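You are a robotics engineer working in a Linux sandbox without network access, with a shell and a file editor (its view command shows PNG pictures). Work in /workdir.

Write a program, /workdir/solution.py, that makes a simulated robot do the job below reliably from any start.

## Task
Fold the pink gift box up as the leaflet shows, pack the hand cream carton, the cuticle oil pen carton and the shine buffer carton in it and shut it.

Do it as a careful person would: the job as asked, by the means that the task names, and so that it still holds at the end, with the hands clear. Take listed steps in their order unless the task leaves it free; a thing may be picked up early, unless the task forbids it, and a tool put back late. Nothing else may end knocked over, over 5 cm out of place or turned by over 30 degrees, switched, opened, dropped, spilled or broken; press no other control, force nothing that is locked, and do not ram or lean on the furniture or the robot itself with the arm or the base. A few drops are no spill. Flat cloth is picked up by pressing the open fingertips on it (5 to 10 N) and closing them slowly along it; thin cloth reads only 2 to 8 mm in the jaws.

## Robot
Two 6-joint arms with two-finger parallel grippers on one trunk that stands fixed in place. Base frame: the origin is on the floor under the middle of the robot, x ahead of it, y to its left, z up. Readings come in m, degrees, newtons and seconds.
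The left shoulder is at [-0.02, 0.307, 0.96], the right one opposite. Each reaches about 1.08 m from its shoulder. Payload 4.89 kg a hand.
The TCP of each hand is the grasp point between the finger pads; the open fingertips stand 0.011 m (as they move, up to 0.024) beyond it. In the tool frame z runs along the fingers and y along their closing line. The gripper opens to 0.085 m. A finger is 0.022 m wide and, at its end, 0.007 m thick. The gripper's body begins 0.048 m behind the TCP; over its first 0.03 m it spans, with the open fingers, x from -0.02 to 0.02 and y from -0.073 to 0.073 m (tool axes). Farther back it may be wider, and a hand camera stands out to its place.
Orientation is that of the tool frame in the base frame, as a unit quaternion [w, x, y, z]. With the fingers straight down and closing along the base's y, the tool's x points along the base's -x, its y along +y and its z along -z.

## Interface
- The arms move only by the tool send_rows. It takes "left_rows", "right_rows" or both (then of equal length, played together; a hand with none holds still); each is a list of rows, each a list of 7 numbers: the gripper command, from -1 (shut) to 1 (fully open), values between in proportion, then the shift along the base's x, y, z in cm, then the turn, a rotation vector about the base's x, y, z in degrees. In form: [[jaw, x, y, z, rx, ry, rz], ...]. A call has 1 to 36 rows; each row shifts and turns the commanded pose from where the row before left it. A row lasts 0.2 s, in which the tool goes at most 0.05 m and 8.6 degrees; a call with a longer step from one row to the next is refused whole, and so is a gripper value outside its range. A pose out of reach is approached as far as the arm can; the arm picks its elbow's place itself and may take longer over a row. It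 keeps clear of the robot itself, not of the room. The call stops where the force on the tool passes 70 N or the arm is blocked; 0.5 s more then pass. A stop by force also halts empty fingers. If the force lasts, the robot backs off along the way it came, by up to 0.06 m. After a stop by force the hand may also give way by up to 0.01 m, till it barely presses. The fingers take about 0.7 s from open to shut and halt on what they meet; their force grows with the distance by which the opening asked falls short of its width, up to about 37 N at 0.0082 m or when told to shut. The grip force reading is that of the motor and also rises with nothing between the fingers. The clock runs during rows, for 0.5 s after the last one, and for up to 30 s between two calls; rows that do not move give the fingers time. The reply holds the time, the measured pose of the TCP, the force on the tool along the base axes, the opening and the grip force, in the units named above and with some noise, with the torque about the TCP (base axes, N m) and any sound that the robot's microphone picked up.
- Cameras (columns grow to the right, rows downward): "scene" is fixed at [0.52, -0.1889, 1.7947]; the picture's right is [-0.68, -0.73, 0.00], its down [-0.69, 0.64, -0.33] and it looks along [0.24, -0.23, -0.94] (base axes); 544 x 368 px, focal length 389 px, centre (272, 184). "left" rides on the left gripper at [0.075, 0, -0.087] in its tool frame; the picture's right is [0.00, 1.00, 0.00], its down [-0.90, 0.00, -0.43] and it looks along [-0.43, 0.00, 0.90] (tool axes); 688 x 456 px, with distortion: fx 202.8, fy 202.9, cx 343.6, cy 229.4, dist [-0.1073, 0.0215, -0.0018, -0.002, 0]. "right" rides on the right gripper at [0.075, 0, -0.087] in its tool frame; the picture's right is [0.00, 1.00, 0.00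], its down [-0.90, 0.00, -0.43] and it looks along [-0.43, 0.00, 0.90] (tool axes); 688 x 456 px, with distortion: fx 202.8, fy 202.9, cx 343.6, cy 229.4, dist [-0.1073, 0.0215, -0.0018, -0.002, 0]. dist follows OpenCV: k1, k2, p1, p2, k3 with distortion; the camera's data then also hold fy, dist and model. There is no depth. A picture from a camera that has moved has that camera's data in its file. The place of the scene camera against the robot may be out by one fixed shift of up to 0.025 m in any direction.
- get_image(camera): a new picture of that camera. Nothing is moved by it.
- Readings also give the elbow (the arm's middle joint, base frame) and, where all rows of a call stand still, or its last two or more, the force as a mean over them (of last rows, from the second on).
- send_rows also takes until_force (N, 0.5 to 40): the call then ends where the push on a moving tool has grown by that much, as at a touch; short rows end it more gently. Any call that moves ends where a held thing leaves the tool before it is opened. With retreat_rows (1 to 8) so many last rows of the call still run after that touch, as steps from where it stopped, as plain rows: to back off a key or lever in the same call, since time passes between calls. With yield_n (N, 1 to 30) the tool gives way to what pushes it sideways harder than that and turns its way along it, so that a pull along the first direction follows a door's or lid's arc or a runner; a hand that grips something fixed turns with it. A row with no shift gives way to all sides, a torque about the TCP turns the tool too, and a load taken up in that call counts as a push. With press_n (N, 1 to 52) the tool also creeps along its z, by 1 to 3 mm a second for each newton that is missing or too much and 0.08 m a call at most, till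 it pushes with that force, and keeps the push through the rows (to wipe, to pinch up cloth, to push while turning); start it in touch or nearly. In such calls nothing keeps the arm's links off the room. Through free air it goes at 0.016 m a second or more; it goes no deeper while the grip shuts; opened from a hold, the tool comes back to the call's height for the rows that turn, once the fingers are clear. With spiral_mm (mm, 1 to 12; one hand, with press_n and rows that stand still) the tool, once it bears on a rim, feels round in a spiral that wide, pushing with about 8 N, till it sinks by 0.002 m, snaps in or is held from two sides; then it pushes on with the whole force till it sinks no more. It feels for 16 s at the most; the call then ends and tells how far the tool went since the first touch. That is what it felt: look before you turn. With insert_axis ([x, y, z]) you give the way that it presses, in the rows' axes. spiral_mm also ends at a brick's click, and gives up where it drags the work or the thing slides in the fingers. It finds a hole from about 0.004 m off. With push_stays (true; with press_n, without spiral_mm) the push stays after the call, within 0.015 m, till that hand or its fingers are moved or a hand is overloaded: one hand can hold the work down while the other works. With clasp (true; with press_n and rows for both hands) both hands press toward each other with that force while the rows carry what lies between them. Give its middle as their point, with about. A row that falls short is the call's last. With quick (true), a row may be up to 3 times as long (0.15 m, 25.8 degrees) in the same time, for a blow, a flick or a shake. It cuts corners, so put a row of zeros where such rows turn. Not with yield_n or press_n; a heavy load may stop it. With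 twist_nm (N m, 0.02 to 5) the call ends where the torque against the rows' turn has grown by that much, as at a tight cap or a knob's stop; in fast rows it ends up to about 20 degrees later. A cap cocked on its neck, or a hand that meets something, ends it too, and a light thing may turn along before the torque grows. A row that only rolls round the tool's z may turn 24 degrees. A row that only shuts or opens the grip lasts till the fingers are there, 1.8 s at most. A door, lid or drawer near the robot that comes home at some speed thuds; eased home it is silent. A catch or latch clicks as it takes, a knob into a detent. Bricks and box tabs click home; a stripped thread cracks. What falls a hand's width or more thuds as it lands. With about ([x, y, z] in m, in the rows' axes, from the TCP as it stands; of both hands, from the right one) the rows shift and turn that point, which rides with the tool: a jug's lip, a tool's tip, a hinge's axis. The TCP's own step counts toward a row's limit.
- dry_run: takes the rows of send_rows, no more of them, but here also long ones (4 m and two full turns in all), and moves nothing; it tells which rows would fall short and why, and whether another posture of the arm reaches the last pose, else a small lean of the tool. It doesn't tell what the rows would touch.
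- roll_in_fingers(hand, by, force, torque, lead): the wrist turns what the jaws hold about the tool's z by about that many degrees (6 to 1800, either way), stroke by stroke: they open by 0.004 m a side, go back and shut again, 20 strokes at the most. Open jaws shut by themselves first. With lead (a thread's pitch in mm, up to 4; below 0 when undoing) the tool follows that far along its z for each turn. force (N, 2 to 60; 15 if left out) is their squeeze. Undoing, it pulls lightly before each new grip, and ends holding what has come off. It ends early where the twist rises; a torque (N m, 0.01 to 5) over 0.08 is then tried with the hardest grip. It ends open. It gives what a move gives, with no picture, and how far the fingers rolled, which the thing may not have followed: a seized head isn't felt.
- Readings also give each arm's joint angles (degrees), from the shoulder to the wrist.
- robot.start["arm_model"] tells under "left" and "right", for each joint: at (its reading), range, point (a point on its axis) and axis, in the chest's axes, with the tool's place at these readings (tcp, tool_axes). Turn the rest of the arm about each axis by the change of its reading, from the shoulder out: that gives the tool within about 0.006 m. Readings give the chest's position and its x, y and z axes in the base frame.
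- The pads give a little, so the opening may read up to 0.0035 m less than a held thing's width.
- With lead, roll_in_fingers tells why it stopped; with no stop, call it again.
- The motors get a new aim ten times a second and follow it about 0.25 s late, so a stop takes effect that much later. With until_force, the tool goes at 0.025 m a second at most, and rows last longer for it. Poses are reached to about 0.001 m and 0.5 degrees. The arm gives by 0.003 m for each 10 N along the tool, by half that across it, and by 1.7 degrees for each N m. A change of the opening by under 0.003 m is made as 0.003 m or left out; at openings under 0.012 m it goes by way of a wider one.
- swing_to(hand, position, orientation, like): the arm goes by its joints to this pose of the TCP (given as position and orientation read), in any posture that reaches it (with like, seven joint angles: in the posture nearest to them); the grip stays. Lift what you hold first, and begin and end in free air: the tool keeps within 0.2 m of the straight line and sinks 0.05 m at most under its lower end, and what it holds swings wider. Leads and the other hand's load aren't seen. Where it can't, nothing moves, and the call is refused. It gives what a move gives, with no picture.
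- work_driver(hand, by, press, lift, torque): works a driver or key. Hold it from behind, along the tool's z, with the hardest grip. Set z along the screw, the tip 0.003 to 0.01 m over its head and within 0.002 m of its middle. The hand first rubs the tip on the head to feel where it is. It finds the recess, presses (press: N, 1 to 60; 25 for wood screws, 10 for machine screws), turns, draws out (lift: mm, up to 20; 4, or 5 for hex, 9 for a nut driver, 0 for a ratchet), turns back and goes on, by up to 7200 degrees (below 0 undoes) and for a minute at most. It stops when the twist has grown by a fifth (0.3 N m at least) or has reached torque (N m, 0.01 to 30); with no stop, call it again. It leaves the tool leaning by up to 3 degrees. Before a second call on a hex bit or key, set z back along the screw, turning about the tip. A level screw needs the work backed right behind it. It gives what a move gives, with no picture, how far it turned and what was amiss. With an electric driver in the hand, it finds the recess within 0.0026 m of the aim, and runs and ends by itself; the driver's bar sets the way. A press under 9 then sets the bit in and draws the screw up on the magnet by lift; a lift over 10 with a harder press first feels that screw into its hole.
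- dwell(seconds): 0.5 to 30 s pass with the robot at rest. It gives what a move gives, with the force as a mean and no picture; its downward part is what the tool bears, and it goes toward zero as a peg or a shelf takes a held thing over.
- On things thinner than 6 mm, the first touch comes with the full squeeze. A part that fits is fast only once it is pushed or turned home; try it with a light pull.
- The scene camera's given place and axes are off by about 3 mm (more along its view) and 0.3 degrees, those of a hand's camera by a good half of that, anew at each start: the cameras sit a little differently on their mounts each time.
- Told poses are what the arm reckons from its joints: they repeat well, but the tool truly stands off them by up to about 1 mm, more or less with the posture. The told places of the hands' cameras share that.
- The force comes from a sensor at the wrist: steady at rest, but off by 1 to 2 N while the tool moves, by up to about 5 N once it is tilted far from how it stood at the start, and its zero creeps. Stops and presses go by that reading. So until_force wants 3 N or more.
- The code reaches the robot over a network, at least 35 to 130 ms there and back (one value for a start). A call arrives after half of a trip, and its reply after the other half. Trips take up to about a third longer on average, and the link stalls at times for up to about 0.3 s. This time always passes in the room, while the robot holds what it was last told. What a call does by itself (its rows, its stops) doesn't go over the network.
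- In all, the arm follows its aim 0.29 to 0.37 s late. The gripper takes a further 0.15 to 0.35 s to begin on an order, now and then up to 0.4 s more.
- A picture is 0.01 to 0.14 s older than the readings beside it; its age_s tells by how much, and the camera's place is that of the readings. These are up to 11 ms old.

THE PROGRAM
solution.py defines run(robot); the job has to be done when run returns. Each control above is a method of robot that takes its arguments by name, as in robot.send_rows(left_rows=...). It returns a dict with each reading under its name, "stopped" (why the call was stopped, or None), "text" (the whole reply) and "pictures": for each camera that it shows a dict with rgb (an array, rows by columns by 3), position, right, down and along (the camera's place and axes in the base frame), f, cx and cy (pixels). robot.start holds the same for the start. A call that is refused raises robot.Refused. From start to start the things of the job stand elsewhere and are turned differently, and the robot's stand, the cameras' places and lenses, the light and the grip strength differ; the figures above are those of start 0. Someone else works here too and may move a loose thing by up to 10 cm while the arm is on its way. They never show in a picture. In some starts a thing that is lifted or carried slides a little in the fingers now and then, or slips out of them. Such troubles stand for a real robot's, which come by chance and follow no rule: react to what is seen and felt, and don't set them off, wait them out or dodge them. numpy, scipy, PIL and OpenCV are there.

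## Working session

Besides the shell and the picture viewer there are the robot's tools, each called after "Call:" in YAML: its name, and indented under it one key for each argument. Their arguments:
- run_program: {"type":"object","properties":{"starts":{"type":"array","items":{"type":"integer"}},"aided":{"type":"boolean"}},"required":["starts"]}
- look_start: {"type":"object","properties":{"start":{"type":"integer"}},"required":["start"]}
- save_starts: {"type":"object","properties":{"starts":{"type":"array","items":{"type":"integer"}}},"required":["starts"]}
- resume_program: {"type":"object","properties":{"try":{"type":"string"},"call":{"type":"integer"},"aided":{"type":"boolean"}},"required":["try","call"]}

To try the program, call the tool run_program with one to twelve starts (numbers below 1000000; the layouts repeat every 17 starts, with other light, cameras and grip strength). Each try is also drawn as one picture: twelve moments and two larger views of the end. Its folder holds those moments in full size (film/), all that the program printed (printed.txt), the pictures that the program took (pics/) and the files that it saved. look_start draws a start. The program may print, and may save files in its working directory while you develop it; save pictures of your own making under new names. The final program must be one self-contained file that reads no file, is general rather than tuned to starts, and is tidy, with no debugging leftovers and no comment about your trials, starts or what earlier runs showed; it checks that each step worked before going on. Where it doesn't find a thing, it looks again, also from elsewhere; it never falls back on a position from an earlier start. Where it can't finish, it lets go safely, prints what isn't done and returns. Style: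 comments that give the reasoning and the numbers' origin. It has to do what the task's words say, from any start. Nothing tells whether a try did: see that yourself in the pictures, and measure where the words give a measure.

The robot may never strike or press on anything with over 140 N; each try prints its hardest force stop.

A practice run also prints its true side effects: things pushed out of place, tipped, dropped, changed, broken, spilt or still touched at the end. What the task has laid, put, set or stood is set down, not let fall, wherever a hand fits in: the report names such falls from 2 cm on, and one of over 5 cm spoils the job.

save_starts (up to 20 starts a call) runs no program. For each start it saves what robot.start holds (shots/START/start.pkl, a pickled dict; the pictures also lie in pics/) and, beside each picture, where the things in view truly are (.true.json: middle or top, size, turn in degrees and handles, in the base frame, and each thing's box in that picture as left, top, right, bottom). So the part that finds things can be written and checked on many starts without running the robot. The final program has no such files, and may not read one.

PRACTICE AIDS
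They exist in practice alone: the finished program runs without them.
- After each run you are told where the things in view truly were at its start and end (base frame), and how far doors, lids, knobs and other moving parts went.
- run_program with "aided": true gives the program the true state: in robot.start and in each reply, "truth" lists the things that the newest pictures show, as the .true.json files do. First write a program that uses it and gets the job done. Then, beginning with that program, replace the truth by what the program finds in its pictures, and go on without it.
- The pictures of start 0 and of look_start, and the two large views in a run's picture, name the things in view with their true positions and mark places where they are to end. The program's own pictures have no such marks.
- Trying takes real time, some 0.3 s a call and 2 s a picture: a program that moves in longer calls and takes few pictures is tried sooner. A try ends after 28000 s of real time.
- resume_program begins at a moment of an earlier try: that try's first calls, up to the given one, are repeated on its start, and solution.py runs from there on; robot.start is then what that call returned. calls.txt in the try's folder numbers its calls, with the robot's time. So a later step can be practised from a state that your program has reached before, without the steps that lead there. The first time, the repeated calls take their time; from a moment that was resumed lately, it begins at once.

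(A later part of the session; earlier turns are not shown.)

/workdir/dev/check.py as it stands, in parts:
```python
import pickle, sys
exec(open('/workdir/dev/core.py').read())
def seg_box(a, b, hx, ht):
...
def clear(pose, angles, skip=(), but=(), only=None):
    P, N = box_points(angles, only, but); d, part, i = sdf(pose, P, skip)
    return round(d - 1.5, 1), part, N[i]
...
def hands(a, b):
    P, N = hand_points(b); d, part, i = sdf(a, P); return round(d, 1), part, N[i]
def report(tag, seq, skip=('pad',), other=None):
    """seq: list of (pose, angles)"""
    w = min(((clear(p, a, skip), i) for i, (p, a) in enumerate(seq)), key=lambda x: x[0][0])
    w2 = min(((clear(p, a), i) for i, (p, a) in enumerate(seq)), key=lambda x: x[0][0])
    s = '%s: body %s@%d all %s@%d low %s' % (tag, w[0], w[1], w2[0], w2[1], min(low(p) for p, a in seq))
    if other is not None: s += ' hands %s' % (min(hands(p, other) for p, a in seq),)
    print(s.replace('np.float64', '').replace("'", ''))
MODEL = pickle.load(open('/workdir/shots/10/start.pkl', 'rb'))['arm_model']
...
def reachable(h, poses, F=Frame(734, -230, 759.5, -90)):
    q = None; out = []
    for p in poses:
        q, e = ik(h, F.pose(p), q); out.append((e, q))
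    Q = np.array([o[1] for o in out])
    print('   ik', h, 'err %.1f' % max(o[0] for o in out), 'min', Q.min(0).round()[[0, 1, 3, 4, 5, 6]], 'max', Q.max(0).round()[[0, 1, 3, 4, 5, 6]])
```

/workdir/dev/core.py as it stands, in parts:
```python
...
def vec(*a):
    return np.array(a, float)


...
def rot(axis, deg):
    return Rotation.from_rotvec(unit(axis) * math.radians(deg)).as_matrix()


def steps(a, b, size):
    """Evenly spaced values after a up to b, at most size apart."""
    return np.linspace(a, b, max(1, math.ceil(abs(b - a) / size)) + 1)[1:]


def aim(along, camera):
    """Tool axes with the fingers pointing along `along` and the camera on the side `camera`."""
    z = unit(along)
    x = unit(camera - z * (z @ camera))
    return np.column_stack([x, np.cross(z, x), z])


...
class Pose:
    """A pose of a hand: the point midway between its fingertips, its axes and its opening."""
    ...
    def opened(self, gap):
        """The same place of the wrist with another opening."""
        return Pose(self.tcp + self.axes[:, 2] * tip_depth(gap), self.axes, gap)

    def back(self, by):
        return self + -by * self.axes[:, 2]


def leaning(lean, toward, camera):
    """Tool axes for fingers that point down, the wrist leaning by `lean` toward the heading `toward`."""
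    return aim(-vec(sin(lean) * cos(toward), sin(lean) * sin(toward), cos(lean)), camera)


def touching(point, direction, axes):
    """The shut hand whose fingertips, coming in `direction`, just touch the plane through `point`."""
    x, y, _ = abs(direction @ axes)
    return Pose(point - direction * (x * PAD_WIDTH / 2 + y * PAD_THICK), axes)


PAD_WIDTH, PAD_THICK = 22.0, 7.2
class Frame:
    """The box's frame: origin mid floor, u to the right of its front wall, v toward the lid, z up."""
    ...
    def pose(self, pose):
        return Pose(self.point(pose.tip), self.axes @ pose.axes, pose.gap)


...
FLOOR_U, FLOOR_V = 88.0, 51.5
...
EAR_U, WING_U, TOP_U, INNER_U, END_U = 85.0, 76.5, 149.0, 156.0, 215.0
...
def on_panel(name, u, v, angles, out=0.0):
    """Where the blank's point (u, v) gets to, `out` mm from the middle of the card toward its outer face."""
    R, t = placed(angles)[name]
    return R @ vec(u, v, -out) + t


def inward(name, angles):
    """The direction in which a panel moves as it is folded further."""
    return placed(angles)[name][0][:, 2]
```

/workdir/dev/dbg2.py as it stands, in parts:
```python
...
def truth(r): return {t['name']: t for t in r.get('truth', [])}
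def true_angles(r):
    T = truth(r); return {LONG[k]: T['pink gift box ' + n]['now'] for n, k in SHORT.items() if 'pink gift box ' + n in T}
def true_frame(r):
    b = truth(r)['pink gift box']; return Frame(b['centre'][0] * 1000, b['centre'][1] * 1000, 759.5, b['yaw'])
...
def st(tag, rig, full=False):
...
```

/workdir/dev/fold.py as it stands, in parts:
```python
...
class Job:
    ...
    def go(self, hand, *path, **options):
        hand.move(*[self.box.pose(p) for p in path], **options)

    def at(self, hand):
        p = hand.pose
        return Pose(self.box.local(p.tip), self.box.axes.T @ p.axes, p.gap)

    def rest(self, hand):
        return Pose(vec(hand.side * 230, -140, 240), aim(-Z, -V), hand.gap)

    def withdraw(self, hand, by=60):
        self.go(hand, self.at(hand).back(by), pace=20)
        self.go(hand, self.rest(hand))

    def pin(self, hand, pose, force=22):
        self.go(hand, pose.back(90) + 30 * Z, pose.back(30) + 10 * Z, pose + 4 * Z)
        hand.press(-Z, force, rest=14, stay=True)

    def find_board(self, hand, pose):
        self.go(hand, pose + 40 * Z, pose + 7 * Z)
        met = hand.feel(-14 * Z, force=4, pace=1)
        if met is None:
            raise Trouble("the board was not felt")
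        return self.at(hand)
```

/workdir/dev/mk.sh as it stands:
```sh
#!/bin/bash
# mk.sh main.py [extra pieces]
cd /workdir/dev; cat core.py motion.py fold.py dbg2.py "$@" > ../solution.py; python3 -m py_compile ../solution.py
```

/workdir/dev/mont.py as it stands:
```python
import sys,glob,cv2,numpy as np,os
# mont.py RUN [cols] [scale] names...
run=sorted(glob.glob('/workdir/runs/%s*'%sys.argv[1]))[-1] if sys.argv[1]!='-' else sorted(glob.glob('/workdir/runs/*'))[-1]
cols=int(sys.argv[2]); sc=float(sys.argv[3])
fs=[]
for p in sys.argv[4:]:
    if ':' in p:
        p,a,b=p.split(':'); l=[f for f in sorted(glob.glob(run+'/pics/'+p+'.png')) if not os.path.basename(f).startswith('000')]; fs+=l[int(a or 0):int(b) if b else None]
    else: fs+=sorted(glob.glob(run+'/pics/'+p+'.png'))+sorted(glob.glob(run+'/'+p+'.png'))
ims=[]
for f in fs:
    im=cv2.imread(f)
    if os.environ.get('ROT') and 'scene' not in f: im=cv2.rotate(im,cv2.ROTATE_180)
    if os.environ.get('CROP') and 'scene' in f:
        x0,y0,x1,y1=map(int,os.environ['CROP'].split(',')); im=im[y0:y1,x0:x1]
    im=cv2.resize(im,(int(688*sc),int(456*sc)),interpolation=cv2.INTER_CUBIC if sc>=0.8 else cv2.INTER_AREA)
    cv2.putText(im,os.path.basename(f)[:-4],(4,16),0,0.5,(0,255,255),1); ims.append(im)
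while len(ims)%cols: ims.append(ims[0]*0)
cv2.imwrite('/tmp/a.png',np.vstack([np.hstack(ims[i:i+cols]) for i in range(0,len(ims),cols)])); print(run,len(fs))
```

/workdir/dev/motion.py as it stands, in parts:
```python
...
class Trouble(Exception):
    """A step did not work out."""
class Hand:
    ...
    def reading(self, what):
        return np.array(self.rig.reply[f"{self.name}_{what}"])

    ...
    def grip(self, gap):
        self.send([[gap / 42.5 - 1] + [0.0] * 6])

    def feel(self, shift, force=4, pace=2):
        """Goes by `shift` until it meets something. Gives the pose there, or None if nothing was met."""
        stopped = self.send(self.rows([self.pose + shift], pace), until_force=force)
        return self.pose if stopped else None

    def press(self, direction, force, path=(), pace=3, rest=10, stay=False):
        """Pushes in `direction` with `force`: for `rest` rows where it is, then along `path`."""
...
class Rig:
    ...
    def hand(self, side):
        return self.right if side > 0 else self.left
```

```bash
cd /workdir; cat >> dev/dbg2.py <<'E'
np.set_printoptions(suppress=True, precision=1, linewidth=200)
E
cat > dev/x1.py <<'E'

def run(robot):
    J = Job(robot); g = J.rig; L, R = J.left, J.right
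    J.box = true_frame(robot.start)
    def s(tag):
        A = true_angles(g.reply); print(tag, J.at(R).tip, R.reading('force'), [A.get(k) for k in ('back', 'lid', 'tuck')], truth(g.reply).get('pink gift box', {}).get('yaw'))
    L.grip(0); R.grip(0)
    J.go(L, J.rest(L)); J.go(R, J.rest(R))
    J.pin(L, touching(vec(0, 0, 1.5), -Z, leaning(35, 215, -V)), 35); st('pin', g)
    ax = leaning(10, 270, -V)
    p0 = touching(vec(72.5 + 7.2 + 6, 232, -1.5), -Z, ax)
    p = J.find_board(R, p0); s('board')
    z0 = p.tip[2]
    o = on_panel('tuck', 72.5, 232, {})
    arc = lambda a: on_panel('tuck', 72.5, 232, {'back': a, 'lid': min(a, 6)}) - o
    for trial in range(2):
        J.go(R, Pose(vec(86, 232, z0 + 0.5), ax)); J.go(R, Pose(vec(86, 232, z0 + 0.5), ax)); s('down')
        m = R.feel(J.box.axes @ (-12 * U), force=5, pace=1); s('edge')
        if trial == 0:
            def d(shift):
                b = J.box.axes @ shift
                g.reply = robot.send_rows(right_rows=[[-1, *(b / 10), 0, 0, 0]] + [[-1, 0, 0, 0, 0, 0, 0]] * 3); s('d')
            d(vec(-0.01, 0, 0)); d(vec(-0.7, 0, 0)); d(vec(0, 0, 2)); d(vec(0, 0, 3)); d(vec(0, 0, 5)); d(vec(0, -0.3, 5))
            J.go(R, J.at(R) + 8 * U)
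        else:
            p = Pose(J.at(R).tip, ax)
            path = [p + arc(a) for a in steps(0, 30, 2)]
            R.press(J.box.axes @ -U, 6, [J.box.pose(q) for q in path], pace=8, rest=4); s('lift')
            robot.get_image(camera='right')
            J.go(R, J.at(R) + 15 * U); g.reply = robot.dwell(seconds=1); s('rest')
E
dev/mk.sh x1.py
```

```text
(no output)
```

Call:
run_program:
  starts: [10]
  aided: true

```text
start 10: the program ran to its end; ended at 47 s after 25 calls; force stops 0; side effects: gift is still touched; picture: runs/015_start10/film.png
truly, at the start (base frame, m): pink gift box middle [0.734, -0.215, 0.759], turned -91.0 degrees; hand cream carton middle [0.786, 0.14, 0.767], turned 76.0 degrees; pink gift box inside top [0.738, -0.215, 0.761], turned -91.0 degrees; cuticle oil pen carton middle [0.742, -0.612, 0.766], turned 35.0 degrees; shine buffer carton middle [0.876, -0.611, 0.766], turned -82.0 degrees; pink gift box left front ear middle [0.655, -0.107, 0.759], turned to -0.0 degrees (shut 90.0, open 0.0); pink gift box left inner wall middle [0.737, -0.029, 0.759], turned to -0.0 degrees (shut 90.0, open 0.0); pink gift box left wall top middle [0.737, -0.062, 0.759], turned to -0.0 degrees (shut 90.0, open 0.0); pink gift box left outer wall middle [0.736, -0.096, 0.759], turned to 0.0 degrees (shut 90.0, open 0.0); pink gift box front wall middle [0.653, -0.214, 0.759], turned to 0.0 degrees (shut 90.0, open 0.0); pink gift box left back ear middle [0.816, -0.109, 0.759], turned to 0.0 degrees (shut 90.0, open 0.0); pink gift box right inner wall middle [0.732, -0.401, 0.759], turned to -0.0 degrees (shut 90.0, open 0.0); pink gift box right front ear middle [0.652, -0.322, 0.759], turned to -0.0 degrees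 (shut 90.0, open 0.0); pink gift box right wall top middle [0.732, -0.368, 0.759], turned to -0.0 degrees (shut 90.0, open 0.0); pink gift box right outer wall middle [0.733, -0.334, 0.759], turned to 0.0 degrees (shut 90.0, open 0.0); pink gift box back wall middle [0.817, -0.216, 0.759], turned to -0.0 degrees (shut 90.0, open 0.0)
truly, at the end (base frame, m): pink gift box middle [0.735, -0.215, 0.759], turned -91.0 degrees; hand cream carton middle [0.787, 0.14, 0.767], turned 76.0 degrees; pink gift box inside top [0.739, -0.215, 0.761], turned -91.0 degrees; cuticle oil pen carton middle [0.742, -0.612, 0.766], turned 35.0 degrees; shine buffer carton middle [0.876, -0.611, 0.766], turned -82.0 degrees; pink gift box front wall middle [0.654, -0.215, 0.759], turned to 0.0 degrees (shut 90.0, open 0.0); pink gift box back wall middle [0.817, -0.216, 0.762], turned to 4.3 degrees (shut 90.0, open 0.0); pink gift box left outer wall middle [0.736, -0.096, 0.759], turned to 0.0 degrees (shut 90.0, open 0.0); pink gift box left front ear middle [0.656, -0.107, 0.759], turned to 0.0 degrees (shut 90.0, open 0.0); pink gift box right lid wing middle [0.897, -0.316, 0.766], turned to 0.0 degrees (shut 90.0, open 0.0); gift board middle [0.844, -0.248, 0.754], turned -90.0 degrees; pink gift box right outer wall middle [0.734, -0.334, 0.759], turned to 0.0 degrees (shut 90.0, open 0.0); pink gift box left back ear middle [0.817, -0.109, 0.762], turned to 0.0 degrees (shut 90.0, open 0.0); pink gift box right front ear middle [0.654, -0.322, 0.759], turned to 0.0 degrees (shut 90.0, open 0.0); pink gift box left wall top middle [0.737, -0.063, 0.759], turned to -0.0 degrees (shut 90.0, open 0.0); pink gift box right back ear middle [0.815, -0.324, 0.762], turned to 0.0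 degrees (shut 90.0, open 0.0)
truly, parts that move: pink gift box left front ear turns from 90 (shut) to 0 (open) degrees: -0 at the start, -0 to -0 on the way, 0 at the end; pink gift box left inner wall turns from 90 (shut) to 0 (open) degrees: -0 at the start, -0 to -0 on the way, -0 at the end; pink gift box left wall top turns from 90 (shut) to 0 (open) degrees: -0 at the start, -0 to -0 on the way, -0 at the end; pink gift box left outer wall turns from 90 (shut) to 0 (open) degrees: 0 at the start, 0 to 0 on the way, 0 at the end; pink gift box front wall turns from 90 (shut) to 0 (open) degrees: 0 at the start, 0 to 0 on the way, 0 at the end; pink gift box left back ear turns from 90 (shut) to 0 (open) degrees: 0 at the start, 0 to 0 on the way, 0 at the end; pink gift box right inner wall turns from 90 (shut) to 0 (open) degrees: -0 at the start, -0 to -0 on the way, -0 at the end; pink gift box right front ear turns from 90 (shut) to 0 (open) degrees: -0 at the start, -0 to -0 on the way, 0 at the end
pin L-8,4,36 R-0,-1,0 734,-215,759/-91 t0 
board [ 86.  233.   -0.4] [-0.1 -0.9  1. ] [-0.0, 0.0, -0.0] -91.0
down [ 86.4 232.3   0.1] [ 0.6 -0.3 -0.1] [-0.0, 0.0, -0.0] -91.0
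edge [ 77.5 231.8   0.3] [-0.5 -3.3  0. ] [0.0, -0.0, 0.0] -91.0
d [ 77.4 231.9   0.2] [-0.4 -3.9 -0.1] [0.0, -0.0, 0.0] -91.0
d [ 77.4 231.9   0.2] [-0.5 -3.7  0. ] [0.0, -0.0, 0.0] -91.0
d [ 77.4 232.    2.2] [-0.3 -4.7 -0.9] [0.6, -0.0, -0.0] -91.0
d [ 77.5 231.8   4.9] [-0.8 -3.2 -1.4] [1.3, 0.4, -0.0] -91.0
d [ 77.3 232.    9.9] [-0.5 -2.  -1.3] [2.4, 1.2, -0.0] -91.0
d [ 77.4 231.6  15.1] [ 0.9 -2.1 -1. ] [3.5, 2.2, -0.0] -91.0
down [ 85.6 231.8  -0.2] [-0.1  0.2 -0.7] [-0.0, 0.0, -0.0] -91.0
edge [ 77.4 231.5  -0.4] [-1.3 -2.5 -0.6] [0.0, -0.0, 0.0] -91.0
lift [ 75.5 200.8  99.9] [-0.1 -4.  -2.3] [25.1, 11.1, 0.6] -91.0
rest [ 88.7 200.5 100.4] [ 0.2 -0.2 -0.5] [4.3, None, None] -91.0
```

```bash
cd /workdir; cat >> dev/fold.py <<'E'

    def lift_by_edge(self, hand, axes, start, push, force, arc):
        """Lifts a flat flap by the friction of a fingertip that is pressed against its cut edge."""
        floor = self.find_board(hand, touching(start - 6 * push, -Z, axes) + -PAD_THICK * push)
        low = Pose(floor.tip + 0.5 * Z, axes)
        self.go(hand, low)
        self.go(hand, low)
        if hand.feel(self.box.axes @ (13 * push), force=4, pace=1) is None:
            raise Trouble("the flap's edge was not felt")
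        here = Pose(self.at(hand).tip, axes)
        hand.press(self.box.axes @ push, force, [self.box.pose(here + shift) for shift in arc], pace=12, rest=4)
        self.go(hand, self.at(hand) + -15 * push)

    def lift_back(self):
        self.pin(self.left, touching(vec(0, 0, 1.5), -Z, leaning(35, 215, -V)), 35)
        spot = [on_panel("tuck", 72.5, 232, {"back": a, "lid": min(a, 10)}) for a in np.arange(0, 41, 2)]
        self.lift_by_edge(self.right, leaning(10, 270, -V), vec(72.5, 232, -1.5), -U, 7, spot[1:] - spot[0])

    def sweep_back(self, top=137):
        self.go(self.left, self.at(self.left) + 30 * Z)
        self.pin(self.left, touching(vec(-72, -32, 1.5), -Z, leaning(60, 205, Z)))
        path = back_sweep(top)
        self.go(self.right, self.at(self.right) + 40 * U, path[0] + 50 * U + 30 * Z, path[0] + 35 * U)
        self.go(self.right, *path, pace=15)

    def lift_front(self):
        self.pin(self.left, FRONT_PIN, 35)
        spot = [on_panel("front", 30, -111.5, {"front": a}) for a in np.arange(0, 51, 2.5)]
        self.lift_by_edge(self.right, aim(-Z, U), vec(30, -111.5, -1.5), V, 14, spot[1:] - spot[0])


FRONT_PIN = touching(vec(-20, 8, 1.5), -Z, leaning(35, 190, -V))


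def back_sweep(top):
    axes, path = leaning(55, 330, Z), []
    for a in np.linspace(6, top, 22):
        angles = {"back": a, "lid": 10}
        n = inward("tuck", angles)
        path.append(touching(on_panel("tuck", 72.5, 238, angles, 1.5), n, axes).back(-20) + -5 * n)
    return path


def front_sweep(top):
    axes = leaning(45, 270, U)
    return [touching(on_panel("front", 30, -100, {"front": a}, 1.5), inward("front", {"front": a}), axes)
            for a in np.linspace(16, top, 22)]
E
cat > /tmp/c1.py <<'E'
exec(open('/workdir/dev/check.py').read()); exec(open('/workdir/dev/motion.py').read()); exec(open('/workdir/dev/fold.py').read())
F=Frame(734,-215,759.5,-91)
pin=touching(vec(-72,-32,1.5),-Z,leaning(60,205,Z))
P=back_sweep(137); seq=[(p,{'back':max(a,14),'lid':10}) for p,a in zip(P,np.linspace(6,137,22))]
print([p.tip.round() for p in P[:3]]); report('bs',seq,other=pin); reachable('right',P,F); report('pin',[(pin,s[1]) for s in seq]); reachable('left',[pin],F)
P=front_sweep(137); seq=[(p,{'back':74,'front':a}) for p,a in zip(P,np.linspace(16,137,22))]
print([p.tip.round() for p in P[:3]]); report('fs',seq,other=FRONT_PIN); reachable('right',P,F); report('pin',[(FRONT_PIN,s[1]) for s in seq]); reachable('left',[FRONT_PIN.back(90)+30*Z,FRONT_PIN],F)
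p=Pose(vec(30,-118,-1),aim(-Z,U)); print(hands(p,FRONT_PIN),hands(p+vec(0,22,46),FRONT_PIN)); reachable('right',[p],F)
E
python3 /tmp/c1.py 2>&1 | sed 's/np.float64//g'
```

```text
[array([ 58., 245.,  14.]), array([ 58., 242.,  34.]), array([ 58., 235.,  54.])]
bs: body ((-7.1), coup-1, right wing)@0 all ((-7.1), coup-1, right wing)@0 low ((23.9), link1) hands ((150.4), pad-1, cam)
   ik right err 0.0 min [-21.  24.  60. 149.  36. 108.] max [-13.  68. 126. 166.  39. 120.]
pin: body ((4.2), link-1, left wing)@21 all ((0.0), pad-1, floor)@0 low ((16.1), block)
   ik left err 0.0 min [ 21.  62.  88. 200.  52. 153.] max [ 21.  62.  88. 200.  52. 153.]
[array([  30., -100.,    6.]), array([  30., -100.,   10.]), array([ 30., -98.,  15.])]
fs: body ((-3.8), foll-1, front)@6 all ((-4.7), pad-1, front)@0 low ((16.6), knuck1) hands ((30.9), block, cam)
   ik right err 0.0 min [  5.  37. 119. 205.  94. -85.] max [  7.  43. 131. 218.  95. -85.]
pin: body ((-6.7), link1, front)@21 all ((-6.7), link1, front)@21 low ((25.4), knuck1)
   ik left err 0.0 min [ 22.  49.  62. 138.  61.  28.] max [ 26.  62.  70. 145.  62.  32.]
((31.8), 'block', 'cam') ((42.8), 'coup-1', 'coup-1')
   ik right err 0.0 min [  4.  31. 110. 140.  90. -85.] max [  4.  31. 110. 140.  90. -85.]
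```

```bash
cd /workdir; sed -i 's/FRONT_PIN = .*/FRONT_PIN = touching(vec(-20, 22, 1.5), -Z, leaning(30, 190, -V))/' dev/fold.py; python3 /tmp/c1.py 2>&1 | sed 's/np.float64//g' | sed -n '7p;9p'
cat >> dev/dbg2.py <<'E'
def sc(tag, rig, cam='scene', full=False):
    r = rig.robot.get_image(camera=cam); keep = rig.reply; rig.reply = dict(keep, truth=r['truth'], text='', stopped=None); st(tag, rig, full); rig.reply = keep; return r
E
cat > dev/x1.py <<'E'

def run(robot):
    J = Job(robot); g = J.rig; L, R = J.left, J.right
    J.box = true_frame(robot.start)
    L.grip(0); R.grip(0)
    J.go(L, J.rest(L)); J.go(R, J.rest(R))
    J.lift_back(); sc('lifted', g)
    J.sweep_back(); sc('swept', g)
    P = back_sweep(137)
    J.go(R, *P[::-1][:10], pace=15); sc('back', g)
    J.withdraw(R); J.withdraw(L); J.box = true_frame(sc('free', g, full=True))
    J.lift_front(); sc('flift', g)
    P = front_sweep(137)
    J.go(R, J.at(R) + vec(0, -40, 20), P[0].back(40) + -15 * V, P[0] + -25 * V)
    J.go(R, *P, pace=10); sc('fswept', g)
    J.go(R, *P[::-1][:14], pace=10); J.withdraw(R); J.withdraw(L); sc('free', g, full=True)
E
dev/mk.sh x1.py
```

```text
fs: body ((-3.8), foll-1, front)@6 all ((-4.7), pad-1, front)@0 low ((16.6), knuck1) hands ((26.1), block, cam)
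pin: body ((3.3), foll1, floor)@0 all ((0.8), pad1, floor)@0 low ((29.0), coup1)
```

Call:
run_program:
  starts: [10]
  aided: true

```text
start 10: the program crashed; ended at 83 s after 32 calls; force stops 0; side effects: gift is still touched; picture: runs/016_start10/film.png
truly, at the start (base frame, m): pink gift box middle [0.734, -0.215, 0.759], turned -91.0 degrees; hand cream carton middle [0.786, 0.14, 0.767], turned 76.0 degrees; pink gift box inside top [0.738, -0.215, 0.761], turned -91.0 degrees; cuticle oil pen carton middle [0.742, -0.612, 0.766], turned 35.0 degrees; shine buffer carton middle [0.876, -0.611, 0.766], turned -82.0 degrees; pink gift box left front ear middle [0.655, -0.107, 0.759], turned to -0.0 degrees (shut 90.0, open 0.0); pink gift box left inner wall middle [0.737, -0.029, 0.759], turned to -0.0 degrees (shut 90.0, open 0.0); pink gift box left wall top middle [0.737, -0.062, 0.759], turned to -0.0 degrees (shut 90.0, open 0.0); pink gift box left outer wall middle [0.736, -0.096, 0.759], turned to 0.0 degrees (shut 90.0, open 0.0); pink gift box front wall middle [0.653, -0.214, 0.759], turned to 0.0 degrees (shut 90.0, open 0.0); pink gift box left back ear middle [0.816, -0.109, 0.759], turned to 0.0 degrees (shut 90.0, open 0.0); pink gift box right inner wall middle [0.732, -0.401, 0.759], turned to -0.0 degrees (shut 90.0, open 0.0); pink gift box right front ear middle [0.652, -0.322, 0.759], turned to -0.0 degrees (shut 90.0, open 0.0); pink gift box right wall top middle [0.732, -0.368, 0.759], turned to -0.0 degrees (shut 90.0, open 0.0); pink gift box right outer wall middle [0.733, -0.334, 0.759], turned to 0.0 degrees (shut 90.0, open 0.0); pink gift box back wall middle [0.817, -0.216, 0.759], turned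 to -0.0 degrees (shut 90.0, open 0.0)
truly, at the end (base frame, m): pink gift box middle [0.74, -0.213, 0.759], turned -87.0 degrees; hand cream carton middle [0.787, 0.14, 0.767], turned 76.0 degrees; pink gift box inside top [0.744, -0.212, 0.761], turned -87.0 degrees; cuticle oil pen carton middle [0.742, -0.612, 0.766], turned 35.0 degrees; shine buffer carton middle [0.876, -0.611, 0.766], turned -82.0 degrees; pink gift box front wall middle [0.659, -0.216, 0.759], turned to 0.0 degrees (shut 90.0, open 0.0); pink gift box back wall middle [0.822, -0.209, 0.764], turned to 7.7 degrees (shut 90.0, open 0.0); pink gift box right front ear middle [0.665, -0.324, 0.759], turned to 0.0 degrees (shut 90.0, open 0.0); pink gift box left outer wall middle [0.735, -0.094, 0.759], turned to 0.0 degrees (shut 90.0, open 0.0); pink gift box left back ear middle [0.815, -0.101, 0.763], turned to -0.0 degrees (shut 90.0, open 0.0); gift board middle [0.844, -0.248, 0.754], turned -90.0 degrees; pink gift box left wall top middle [0.733, -0.06, 0.759], turned to -0.0 degrees (shut 90.0, open 0.0); pink gift box left front ear middle [0.655, -0.109, 0.759], turned to 0.0 degrees (shut 90.0, open 0.0); pink gift box lid middle [0.901, -0.205, 0.774], turned to -0.8 degrees (shut 90.0, open 0.0); pink gift box right back ear middle [0.825, -0.316, 0.763], turned to -0.0 degrees (shut 90.0, open 0.0); pink gift box right outer wall middle [0.746, -0.331, 0.759], turned to 0.0 degrees (shut 90.0, open 0.0)
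truly, parts that move: pink gift box left front ear turns from 90 (shut) to 0 (open) degrees: -0 at the start, -0 to -0 on the way, 0 at the end; pink gift box left inner wall turns from 90 (shut) to 0 (open) degrees: -0 at the start, -0 to -0 on the way, -0 at the end; pink gift box left wall top turns from 90 (shut) to 0 (open) degrees: -0 at the start, -0 to -0 on the way, -0 at the end; pink gift box left outer wall turns from 90 (shut) to 0 (open) degrees: 0 at the start, 0 to 0.1 on the way, 0 at the end; pink gift box front wall turns from 90 (shut) to 0 (open) degrees: 0 at the start, 0 to 0 on the way, 0 at the end; pink gift box left back ear turns from 90 (shut) to 0 (open) degrees: 0 at the start, 0 to 0 on the way, -0 at the end; pink gift box right inner wall turns from 90 (shut) to 0 (open) degrees: -0 at the start, -0 to -0 on the way, -0 at the end; pink gift box right front ear turns from 90 (shut) to 0 (open) degrees: -0 at the start, -0 to -0 on the way, 0 at the end
lifted L-6,2,34 R-0,0,-1 735,-215,759/-91 t0 B=6 
swept L-3,-0,22 R0,-2,0 740,-213,759/-87 t0 B=8 
back L-3,-1,22 R0,-2,1  
free L-0,-0,0 R0,1,0 740,-212,766/-87 t7 
Traceback (most recent call last):
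  File "solution.py", line 364, in run
    J.lift_front(); sc('flift', g)
    ~~~~~~~~~~~~^^
  File "solution.py", line 309, in lift_front
    self.lift_by_edge(self.right, aim(-Z, U), vec(30, -111.5, -1.5), V, 14, spot[1:] - spot[0])
    ~~~~~~~~~~~~~~~~~^^^^^^^^^^^^^^^^^^^^^^^^^^^^^^^^^^^^^^^^^^^^^^^^^^^^^^^^^^^^^^^^^^^^^^^^^^
  File "solution.py", line 284, in lift_by_edge
    floor = self.find_board(hand, touching(start - 6 * push, -Z, axes) + -PAD_THICK * push)
  File "solution.py", line 279, in find_board
    raise Trouble("the board was not felt")
<run_path>.Trouble: the board was not felt
```

```bash
cd /workdir; python3 - <<'E'
s=open('dev/fold.py').read()
a=s.index('    def lift_by_edge'); b=s.index('    def sweep_back')
s=s[:a]+'''    def lift_by_edge(self, hand, axes, edge, push, force, arc):
        """Lifts a flat flap by the friction of a fingertip that is pressed against its cut edge."""
        top = self.find_board(hand, touching(edge + 10 * push + 1.5 * Z, -Z, axes))
        low = Pose(vec(*(edge - 13 * push)[:2], top.tip[2] - 2.4), axes)
        self.go(hand, top + 5 * Z, low + 7 * Z, low)
        self.go(hand, low)
        if hand.feel(self.box.axes @ (13 * push), force=4, pace=1) is None:
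            raise Trouble("the flap's edge was not felt")
        here = Pose(self.at(hand).tip, axes)
        st('edge %s top %s' % (here.tip, top.tip), self.rig)
        hand.press(self.box.axes @ push, force, [self.box.pose(here + shift) for shift in arc], pace=12, rest=4)
        sc('up %s' % self.at(hand).tip, self.rig)
        self.go(hand, self.at(hand) + -15 * push)

    def lift_back(self):
        self.pin(self.left, touching(vec(0, 0, 1.5), -Z, leaning(35, 215, -V)), 35)
        spot = [on_panel("tuck", 72.5, 232, {"back": a, "lid": min(a, 10)}) for a in np.r_[0:44:2, 44:22:-3]]
        spot += [on_panel("tuck", 72.5, 232, {"back": 20, "lid": a}) for a in (6, 3)]
        self.lift_by_edge(self.right, leaning(10, 270, -V), vec(72.5, 232, 0), -U, 7, spot[1:] - spot[0])

'''+s[b:]
s=s.replace('''for a in np.arange(0, 51, 2.5)]''','''for a in np.r_[0:55:2.5, 55:27:-4]]''').replace('vec(30, -111.5, -1.5), V, 14','vec(30, -111.5, 0), V, 14')
s=s.replace("np.linspace(6, top, 22)","np.linspace(2, top, 22)").replace('''"lid": 10}
        n =''','''"lid": 10}
        n =''')
open('dev/fold.py','w').write(s)
E
sed -i "s/J.box = true_frame(sc('free', g, full=True))/J.box = true_frame(sc('free', g, full=True))/" dev/x1.py; dev/mk.sh x1.py
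```

```text
(no output)
```

Call:
run_program:
  starts: [10]
  aided: true

```text
start 10: the program ran to its end; ended at 120 s after 49 calls; force stops 0; side effects: none; picture: runs/017_start10/film.png
truly, at the start (base frame, m): pink gift box middle [0.734, -0.215, 0.759], turned -91.0 degrees; hand cream carton middle [0.786, 0.14, 0.767], turned 76.0 degrees; pink gift box inside top [0.738, -0.215, 0.761], turned -91.0 degrees; cuticle oil pen carton middle [0.742, -0.612, 0.766], turned 35.0 degrees; shine buffer carton middle [0.876, -0.611, 0.766], turned -82.0 degrees; pink gift box left front ear middle [0.655, -0.107, 0.759], turned to -0.0 degrees (shut 90.0, open 0.0); pink gift box left inner wall middle [0.737, -0.029, 0.759], turned to -0.0 degrees (shut 90.0, open 0.0); pink gift box left wall top middle [0.737, -0.062, 0.759], turned to -0.0 degrees (shut 90.0, open 0.0); pink gift box left outer wall middle [0.736, -0.096, 0.759], turned to 0.0 degrees (shut 90.0, open 0.0); pink gift box front wall middle [0.653, -0.214, 0.759], turned to 0.0 degrees (shut 90.0, open 0.0); pink gift box left back ear middle [0.816, -0.109, 0.759], turned to 0.0 degrees (shut 90.0, open 0.0); pink gift box right inner wall middle [0.732, -0.401, 0.759], turned to -0.0 degrees (shut 90.0, open 0.0); pink gift box right front ear middle [0.652, -0.322, 0.759], turned to -0.0 degrees (shut 90.0, open 0.0); pink gift box right wall top middle [0.732, -0.368, 0.759], turned to -0.0 degrees (shut 90.0, open 0.0); pink gift box right outer wall middle [0.733, -0.334, 0.759], turned to 0.0 degrees (shut 90.0, open 0.0); pink gift box back wall middle [0.817, -0.216, 0.759], turned to -0.0 degrees (shut 90.0, open 0.0)
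truly, at the end (base frame, m): pink gift box middle [0.741, -0.213, 0.759], turned -88.0 degrees; hand cream carton middle [0.787, 0.14, 0.767], turned 76.0 degrees; pink gift box inside top [0.745, -0.213, 0.761], turned -88.0 degrees; cuticle oil pen carton middle [0.742, -0.612, 0.766], turned 35.0 degrees; shine buffer carton middle [0.876, -0.611, 0.766], turned -82.0 degrees; pink gift box right front ear middle [0.683, -0.323, 0.787], turned to -0.0 degrees (shut 90.0, open 0.0); pink gift box left front ear middle [0.674, -0.108, 0.787], turned to -0.0 degrees (shut 90.0, open 0.0); pink gift box right inner wall middle [0.748, -0.399, 0.76], turned to -0.0 degrees (shut 90.0, open 0.0); pink gift box left inner wall middle [0.734, -0.027, 0.76], turned to -0.0 degrees (shut 90.0, open 0.0); pink gift box right wall top middle [0.746, -0.366, 0.76], turned to -0.0 degrees (shut 90.0, open 0.0); pink gift box left wall top middle [0.735, -0.06, 0.76], turned to 0.1 degrees (shut 90.0, open 0.0); pink gift box right lid wing middle [0.838, -0.309, 0.862], turned to -1.3 degrees (shut 90.0, open 0.0); pink gift box left lid wing middle [0.83, -0.11, 0.862], turned to 0.0 degrees (shut 90.0, open 0.0); pink gift box right outer wall middle [0.745, -0.332, 0.76], turned to 0.0 degrees (shut 90.0, open 0.0); pink gift box left outer wall middle [0.736, -0.094, 0.759], turned to 0.0 degrees (shut 90.0, open 0.0); pink gift box right back ear middle [0.808, -0.318, 0.786], turned to -1.3 degrees (shut 90.0, open 0.0)
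truly, parts that move: pink gift box left front ear turns from 90 (shut) to 0 (open) degrees: -0 at the start, -0 to 1.4 on the way, -0 at the end; pink gift box left inner wall turns from 90 (shut) to 0 (open) degrees: -0 at the start, -0 to -0 on the way, -0 at the end; pink gift box left wall top turns from 90 (shut) to 0 (open) degrees: -0 at the start, -0 to 0.2 on the way, 0.1 at the end; pink gift box left outer wall turns from 90 (shut) to 0 (open) degrees: 0 at the start, 0 to 1.2 on the way, 0 at the end; pink gift box front wall turns from 90 (shut) to 0 (open) degrees: 0 at the start, 0 to 134.1 on the way, 68.4 at the end; pink gift box left back ear turns from 90 (shut) to 0 (open) degrees: 0 at the start, -3.9 to 0 on the way, -1.3 at the end; pink gift box right inner wall turns from 90 (shut) to 0 (open) degrees: -0 at the start, -0 to -0 on the way, -0 at the end; pink gift box right front ear turns from 90 (shut) to 0 (open) degrees: -0 at the start, -0 to -0 on the way, -0 at the end
edge [ 77.5 232.3  -0.4] top [ 62.8 232.7   2.6] L-6,3,35 R-1,-3,0 735,-215,759/-91 t0 stopped in row 12 (right hand): the force on the tool changed by as much as was asked; the commanded pose now lies on the row's line, as far along as the tool got
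up [ 44.4 218.9  67.1] L-6,2,35 R0,0,1 B=6 LID=-2 
lifted L-5,3,34 R0,0,-1  
swept L-4,1,23 R2,-2,1 740,-213,759/-88 t0 B=137 LID=14 T=1 lfe=1 lbe=-4 rw=-1 
back L-4,-0,23 R1,-2,0 B=86 LID=3 lbe=-1 
free L-0,-0,-0 R1,-0,0 739,-213,759/-88 t0 lfe=1 lbe=-1 rw=-1 
edge [  30.  -117.4   -2.2] top [  29.8 -100.9    0.7] L-8,4,34 R-2,-1,0 740,-213,759/-88 t0 B=68 LID=1 rbe=-1 stopped in row 12 (right hand): the force on the tool changed by as much as was asked; the commanded pose now lies on the row's line, as far along as the tool got
up [ 30.1 -89.6  29.4] L-7,3,34 R0,0,0 F=21 
flift L-6,3,34 R1,0,-0  
fswept L-5,2,34 R-2,-1,2 741,-213,759/-88 t0 F=134 lfe=-0 
free L-0,0,0 R-0,0,-0 741,-213,759/-88 t0 rbe=-1 rw=-1
```

```bash
cd /workdir
python3 - <<'E'
s=open('dev/core.py').read()
s=s.replace('''    def back(self, by):
        return self + -by * self.axes[:, 2]
''','''    def back(self, by):
        return self + -by * self.axes[:, 2]

    def turned(self, point, axis, deg):
        turn = rot(axis, deg)
        return Pose(point + turn @ (self.tip - point), turn @ self.axes, self.gap)

    def on(self, side):
        """A pose planned for the right end of the box, for that end (1) or mirrored for the left one (-1)."""
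        flip = vec(side, 1, 1)
        return Pose(self.tip * flip, flip[:, None] * self.axes * vec(1, side, 1), self.gap)
''')
open('dev/core.py','w').write(s)
s=open('dev/fold.py').read()
s=s.replace('''

FRONT_PIN =''','''
    def hold(self, side):
        hand, pose = self.rig.hand(side), HOLD.on(side)
        self.go(hand, pose.opened(50) + 90 * Z + -8 * V, pose.opened(50) + -8 * V, pace=25)
        self.go(hand, pose.opened(30) + -4 * V, pose.opened(14), pace=5)
        hand.grip(0)

    def let_go(self, side):
        hand = self.rig.hand(side)
        hand.grip(40)
        self.go(hand, self.at(hand) + 70 * Z + -6 * V, pace=20)
        self.go(hand, self.rest(hand))

    def fold_ear(self, side, wall, lean):
        hand = self.rig.hand(side)
        path = [p.on(side) for p in ear_sweep(wall, lean)]
        self.go(hand, path[0].back(70) + 20 * Z, path[0])
        self.go(hand, *path, pace=12)
        sc('ear', self.rig)
        self.go(hand, *path[::-1][:9], pace=12)
        self.go(hand, self.at(hand).back(70), pace=20)

    def raise_side(self, side):
        hand, holder = self.rig.hand(side), self.rig.hand(-side)
        held = self.at(holder)
        self.go(holder, held.turned(vec(-side * FLOOR_U, 0, -1.5), -side * V, 6.5), pace=5)
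        path = [p.on(side) for p in side_sweep()]
        self.go(hand, path[0] + vec(side * 60, 0, 50), path[0] + side * 40 * U)
        self.go(hand, path[0], pace=10)
        sc('under', self.rig)
        self.go(holder, held, pace=5)
        self.go(hand, *path, pace=12)


HOLD = Pose(vec(38, -FLOOR_V, 30), leaning(25, 0, -U))


def ear_sweep(wall, lean, top=168):
    name, v = f"right {wall} ear", (1 if wall == "back" else -1) * (FLOOR_V + 28)
    axes = leaning(50, 340, -V) if wall == "back" else leaning(15, 0, -V)
    path = []
    for a in np.linspace(-20, top, 20):
        angles = {wall: lean, name: a}
        path.append(touching(on_panel(name, EAR_U + 33, v, angles, 1.5), inward(name, angles), axes))
    return path


def side_sweep():
    axes, path = leaning(50, 0, -V), []
    for a in np.linspace(7, 90, 12):
        angles = {"right outer": a}
        path.append(touching(on_panel("right inner", 195, 0, angles, 1.5), inward("right inner", angles), axes))
    return path


def roll_over():
    path = []
    for a in np.linspace(0, 90, 10)[1:]:
        angles = {"right outer": 90, "right top": a}
        point, n = on_panel("right inner", 195, 0, angles, 1.5), inward("right inner", angles)
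        path.append(touching(point, n, leaning(50 - a * 50 / 90, 0, -V)))
    return path


def roll_down():
    axes, path = aim(-Z, -V), []
    for a in np.linspace(0, 90, 10):
        angles = {"right outer": 90, "right top": 90, "right inner": a}
        inside = on_panel("right inner", 197, 0, angles, 1.5)
        outside = FLOOR_U + 1.5 + np.interp(a, [0, 20, 50], [10, 7, 1])
        path.append(Pose(vec((inside[0] + outside) / 2, 0, inside[2]), axes, outside - inside[0]))
    return path


FRONT_PIN =''')
open('dev/fold.py','w').write(s)
E
cat > /tmp/c1.py <<'E'
exec(open('/workdir/dev/check.py').read()); exec(open('/workdir/dev/motion.py').read()); exec(open('/workdir/dev/fold.py').read())
F=Frame(741,-213,759.5,-88)
for side,h,o in ((1,'right','left'),(-1,'left','right')):
    H=HOLD.on(-side); reachable(o,[H+90*Z,H],F)
    for wall,lean in (('front',90),('back',68),('back',90)):
        P=[p.on(side) for p in ear_sweep(wall,lean)]
        seq=[(p,{'front':90,'back':68,wall:lean,f'{h} {wall} ear':a}) for p,a in zip(P,np.linspace(-20,168,20))]
        report(h+wall,seq,other=H); reachable(h,[P[0].back(70)]+P,F)
        if side==1: print([clear(p,a)[0] for p,a in seq])
    A={'front':90,'back':68,f'{h} front ear':90,f'{h} back ear':90}
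    P=[p.on(side) for p in side_sweep()+roll_over()+roll_down()]
    AA=[{f'{h} outer':a} for a in np.linspace(7,90,12)]+[{f'{h} outer':90,f'{h} top':a} for a in np.linspace(0,90,10)[1:]]+[{f'{h} outer':90,f'{h} top':90,f'{h} inner':a} for a in np.linspace(0,90,10)]
    seq=[(p,{**A,**a}) for p,a in zip(P,AA)]; report('side',seq,other=H); reachable(h,[P[0]+side*60*U]+P,F)
    if side==1: print([clear(p,a)[0] for p,a in seq]); print(P[0].tip)
    report('holder',[(H.opened(g),{'front':90,'back':68,f'{o} outer':w,f'{o} front ear':85,f'{o} back ear':85}) for g in (3,50) for w in (0,55)])
E
python3 /tmp/c1.py 2>&1 | sed 's/np.float64//g; s/[()]//g'
```

```text
   ik left err 0.0 min [ 28.  48.  63. 125.  69. 123.] max [ 28.  54.  67. 134.  69. 123.]
rightfront: body -2.5, foll1, right front ear@11 all -2.5, foll1, right front ear@11 low 63.1, coup-1 hands 35.0, drv1, cam
   ik right err 0.0 min [-12.  25.  92. 122.  75. -15.] max [ -5.  37. 104. 131.  75.  -7.]
[-1.7, -0.8, -0.0, 0.0, 0.5, 0.1, 0.5, 0.1, -0.2, -1.1, -1.4, -2.5, -1.9, -1.1, -0.3, -0.0, 0.5, 0.4, 0.2, 0.3]
rightback: body -4.0, foll-1, right back ear@1 all -5.0, pad1, right back ear@2 low 22.7, knuck-1 hands 84.7, coup1, cam
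   ik right err 0.0 min [-23.  43.  86. 125.  40. -21.] max [-15.  50.  97. 144.  40.  -9.]
[-4.6, -4.9, -5.0, -4.9, -3.3, -1.3, 0.2, 0.3, 0.3, 0.3, 0.6, 0.0, 0.2, 0.2, 0.0, 0.4, 0.8, 0.1, 0.1, 0.8]
rightback: body -4.0, foll1, right back ear@0 all -5.0, pad1, right back ear@0 low 32.4, knuck-1 hands 81.3, coup1, cam
   ik right err 0.0 min [-23.  43.  88. 125.  40. -21.] max [-15.  48. 100. 145.  40.  -9.]
[-5.0, -4.9, -4.9, -2.8, -0.1, 0.1, 0.6, 0.1, 0.6, 0.1, 0.8, 0.2, 0.1, 0.0, 0.3, 0.6, 0.0, 0.7, 0.1, -2.7]
side: body -3.8, foll1, right inner@5 all -5.1, pad1, right inner@0 low 11.7, knuck-1 hands 11.5, palm2, cam
   ik right err 0.0 min [-30.  35.  76.  95.  44. -44.] max [  3.  51.  88. 128.  90.   1.]
[-5.1, -4.9, -4.8, -3.9, -2.7, -3.8, -2.5, -1.3, -0.5, 0.0, 0.0, 0.1, 0.2, 0.4, 0.5, 0.5, 0.5, 0.4, 0.3, 0.2, 0.0, 0.0, 0.3, 0.3, 0.3, 0.3, 0.3, 0.3, 0.3, 0.2, 0.0]
[195.12114151   0.           5.55778195]
holder: body 2.4, link1, front@0 all -0.0, pad1, front@0 low 59.4, knuck1
   ik right err 0.0 min [ -7.  27.  96. 118.  65.  80.] max [ -7.  35.  99. 130.  65.  80.]
leftfront: body -2.5, foll-1, left front ear@11 all -2.5, foll-1, left front ear@11 low 63.1, coup1 hands 35.0, drv-1, cam
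   ik left err 0.0 min [ 25.  41.  57. 122.  77.  28.] max [ 29.  57.  76. 131.  77.  32.]
leftback: body -4.0, foll1, left back ear@1 all -5.1, pad-1, left back ear@0 low 22.7, knuck1 hands 84.7, coup-1, cam
   ik left err 0.0 min [ 12.  54.  70. 168.  51.  33.] max [ 21.  62.  81. 173.  56.  42.]
leftback: body -3.7, foll1, left back ear@0 all -5.0, pad-1, left back ear@0 low 32.4, knuck1 hands 81.3, coup-1, cam
   ik left err 0.0 min [ 12.  52.  72. 168.  51.  34.] max [ 21.  61.  82. 176.  56.  42.]
side: body -3.9, foll-1, left inner@5 all -4.9, pad-1, left inner@1 low 11.7, knuck1 hands 11.5, palm2, cam
   ik left err 0.0 min [ 3. 48. 23. 93. 40.  8.] max [ 32.  70.  90. 152.  90.  34.]
holder: body 2.4, link-1, front@0 all -0.0, pad-1, front@0 low 59.4, knuck1
```

```bash
cd /workdir; sed -i 's/HOLD = Pose(vec(38, -FLOOR_V, 30), leaning(25, 0, -U))/HOLD = Pose(vec(46, -FLOOR_V, 30), leaning(28, 0, -U))/; s/for a in np.linspace(-20, top, 20):/for a in np.linspace(-40, top, 20):/' dev/fold.py
cat > dev/x2.py <<'E'

def run(robot):
    J = Job(robot); g = J.rig; L, R = J.left, J.right
    L.gap = R.gap = 0
    J.box = true_frame(sc('start', g, full=True))
    J.hold(1); J.box = true_frame(sc('held', g)); print(R.reading('finger_gap'), J.at(R).tip)
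    J.fold_ear(-1, 'back', 68); J.fold_ear(-1, 'front', 90); J.go(L, J.rest(L)); sc('ears', g)
    J.let_go(1); J.box = true_frame(sc('free', g))
    J.hold(-1); J.box = true_frame(sc('held', g))
    J.fold_ear(1, 'back', 68); J.fold_ear(1, 'front', 90); J.go(R, J.rest(R)); sc('ears', g, full=True)
    J.raise_side(1); sc('raised', g); sc('', g, 'right')
    P = roll_over()
    for i in range(0, 9, 3): J.go(R, *P[i:i + 3], pace=10); sc('over', g, 'right')
    P = roll_down()
    J.go(R, P[0], pace=3); sc('open', g, 'right')
    for i in range(1, 10, 3): J.go(R, *P[i:i + 3], pace=3); st('', g); sc('down', g, 'right')
    R.grip(0); st('', g); print(R.reading('finger_gap')); sc('squeezed', g, 'right')
    R.grip(30); J.go(R, J.at(R) + 80 * Z, pace=20); sc('end', g, 'right'); J.go(R, J.rest(R)); sc('end', g, full=True)
E
dev/mk.sh x2.py
```

```text
(no output)
```

Call:
resume_program:
  try: "017_start10"
  call: 49
  aided: true

```text
start 10: the program ran to its end; ended at 229 s after 66 calls; force stops 0; side effects: gift front is still touched; picture: runs/018_start10/film.png
truly, at the start (base frame, m): pink gift box middle [0.734, -0.215, 0.759], turned -91.0 degrees; hand cream carton middle [0.786, 0.14, 0.767], turned 76.0 degrees; pink gift box inside top [0.738, -0.215, 0.761], turned -91.0 degrees; cuticle oil pen carton middle [0.742, -0.612, 0.766], turned 35.0 degrees; shine buffer carton middle [0.876, -0.611, 0.766], turned -82.0 degrees; pink gift box left front ear middle [0.655, -0.107, 0.759], turned to -0.0 degrees (shut 90.0, open 0.0); pink gift box left inner wall middle [0.737, -0.029, 0.759], turned to -0.0 degrees (shut 90.0, open 0.0); pink gift box left wall top middle [0.737, -0.062, 0.759], turned to -0.0 degrees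 (shut 90.0, open 0.0); pink gift box left outer wall middle [0.736, -0.096, 0.759], turned to 0.0 degrees (shut 90.0, open 0.0); pink gift box front wall middle [0.653, -0.214, 0.759], turned to 0.0 degrees (shut 90.0, open 0.0); pink gift box left back ear middle [0.816, -0.109, 0.759], turned to 0.0 degrees (shut 90.0, open 0.0); pink gift box right inner wall middle [0.732, -0.401, 0.759], turned to -0.0 degrees (shut 90.0, open 0.0); pink gift box right front ear middle [0.652, -0.322, 0.759], turned to -0.0 degrees (shut 90.0, open 0.0); pink gift box right wall top middle [0.732, -0.368, 0.759], turned to -0.0 degrees (shut 90.0, open 0.0); pink gift box right outer wall middle [0.733, -0.334, 0.759], turned to 0.0 degrees (shut 90.0, open 0.0); pink gift box back wall middle [0.817, -0.216, 0.759], turned to -0.0 degrees (shut 90.0, open 0.0)
truly, at the end (base frame, m): pink gift box middle [0.741, -0.213, 0.76], turned -88.0 degrees; hand cream carton middle [0.787, 0.139, 0.767], turned 76.0 degrees; pink gift box inside top [0.745, -0.213, 0.761], turned -88.0 degrees; cuticle oil pen carton middle [0.742, -0.613, 0.766], turned 35.0 degrees; shine buffer carton middle [0.876, -0.611, 0.766], turned -82.0 degrees; pink gift box left front ear middle [0.708, -0.128, 0.789], turned to 86.9 degrees (shut 90.0, open 0.0); pink gift box front wall middle [0.689, -0.215, 0.79], turned to 89.1 degrees (shut 90.0, open 0.0); pink gift box left outer wall middle [0.737, -0.094, 0.76], turned to 0.3 degrees (shut 90.0, open 0.0); pink gift box left wall top middle [0.735, -0.061, 0.76], turned to 0.1 degrees (shut 90.0, open 0.0); pink gift box left back ear middle [0.812, -0.103, 0.776], turned to -1.4 degrees (shut 90.0, open 0.0); pink gift box back wall middle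 [0.817, -0.211, 0.778], turned to 36.4 degrees (shut 90.0, open 0.0); pink gift box right front ear middle [0.715, -0.301, 0.789], turned to 85.0 degrees (shut 90.0, open 0.0); pink gift box left inner wall middle [0.734, -0.028, 0.76], turned to -0.0 degrees (shut 90.0, open 0.0); pink gift box right outer wall middle [0.745, -0.332, 0.76], turned to 0.1 degrees (shut 90.0, open 0.0); gift board middle [0.844, -0.248, 0.754], turned -90.0 degrees; pink gift box left lid wing middle [0.879, -0.109, 0.824], turned to -0.0 degrees (shut 90.0, open 0.0)
truly, parts that move: pink gift box left front ear turns from 90 (shut) to 0 (open) degrees: -0 at the start, -0 to 167.7 on the way, 86.9 at the end; pink gift box left inner wall turns from 90 (shut) to 0 (open) degrees: -0 at the start, -0 to -0 on the way, -0 at the end; pink gift box left wall top turns from 90 (shut) to 0 (open) degrees: -0 at the start, -0 to 0.2 on the way, 0.1 at the end; pink gift box left outer wall turns from 90 (shut) to 0 (open) degrees: 0 at the start, 0 to 1.2 on the way, 0.3 at the end; pink gift box front wall turns from 90 (shut) to 0 (open) degrees: 0 at the start, 0 to 134.1 on the way, 89.1 at the end; pink gift box left back ear turns from 90 (shut) to 0 (open) degrees: 0 at the start, -3.9 to 0 on the way, -1.4 at the end; pink gift box right inner wall turns from 90 (shut) to 0 (open) degrees: -0 at the start, -0.1 to -0 on the way, 0 at the end; pink gift box right front ear turns from 90 (shut) to 0 (open) degrees: -0 at the start, -0 to 163.8 on the way, 85 at the end
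start L-1,-0,0 R0,0,-0 741,-213,759/-88 t0 rbe=-1 rw=-1 
held L-0,-0,0 R1,0,3 741,-215,759/-88 t0 F=90 B=65 
0.0027 [ 44.1 -51.3  31.2]
ear L-2,-2,-0 R-0,0,4 741,-215,760/-88 t0 B=33 lbe=-2 
ear L0,0,-0 R0,-0,4 741,-215,759/-88 t0 lfe=168 
ears L-0,-0,0 R0,-1,3 741,-215,760/-88 t0 B=34 lfe=87 
free L0,-0,-0 R0,-0,-0 741,-215,759/-88 t0 F=69 
held L-1,-1,1 R0,0,-0 741,-214,759/-87 t0 F=90 B=36 
ear L-1,-1,1 R1,-2,1 741,-214,760/-87 t0 B=31 
ear L-1,0,-0 R1,-1,-0 741,-214,760/-88 t0 B=34 rfe=164 
ears L-0,-1,0 R-0,0,-1 741,-214,760/-88 t0 F=89 B=34 lfe=87 rfe=85 lbe=-1 
under L-1,-2,-1 R1,-3,3 740,-210,763/-88 t1 B=36 
raised L-1,-1,0 R1,-2,1 741,-213,760/-88 t0 
 L-1,-1,0 R1,-2,1  
over L-0,-1,0 R1,-0,0  
over L-0,-2,0 R1,-0,0  
over L-1,-2,0 R0,0,-0  
open L-0,-1,0 R0,-0,0  
 L-0,-1,0 R-0,0,-1  
down L-0,-1,0 R-0,0,-1  
 L-0,-1,0 R0,-0,0  
down L-0,-1,0 R0,-0,0  
 L-0,-1,0 R-0,0,-0  
down L-0,-1,0 R-0,0,-0  
 L-0,-1,0 R0,0,-0 rfe=88 
0.0032
squeezed L-0,-1,0 R0,0,-0  
end L-0,-1,0 R1,-1,-0 rfe=85 
end L-1,-1,0 R-0,1,0 741,-213,760/-88 t0 F=89 B=36 lfe=87 rfe=85 lbe=-1
```

```bash
cd /workdir; ls runs/018_start10/pics | grep png | tr '\n' ' '; CROP=150,110,400,330 python3 dev/mont.py 018 4 0.5 '*scene*:0:12'
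```

```text
067_scene.png 068_scene.png 073_scene.png 077_scene.png 083_scene.png 087_scene.png 091_scene.png 096_scene.png 099_scene.png 105_scene.png 109_scene.png 113_scene.png 116_scene.png 117_right.png 119_right.png 121_right.png 123_right.png 125_right.png 127_right.png 130_right.png 132_right.png 134_right.png 137_right.png 139_scene.png /workdir/runs/018_start10 12
```

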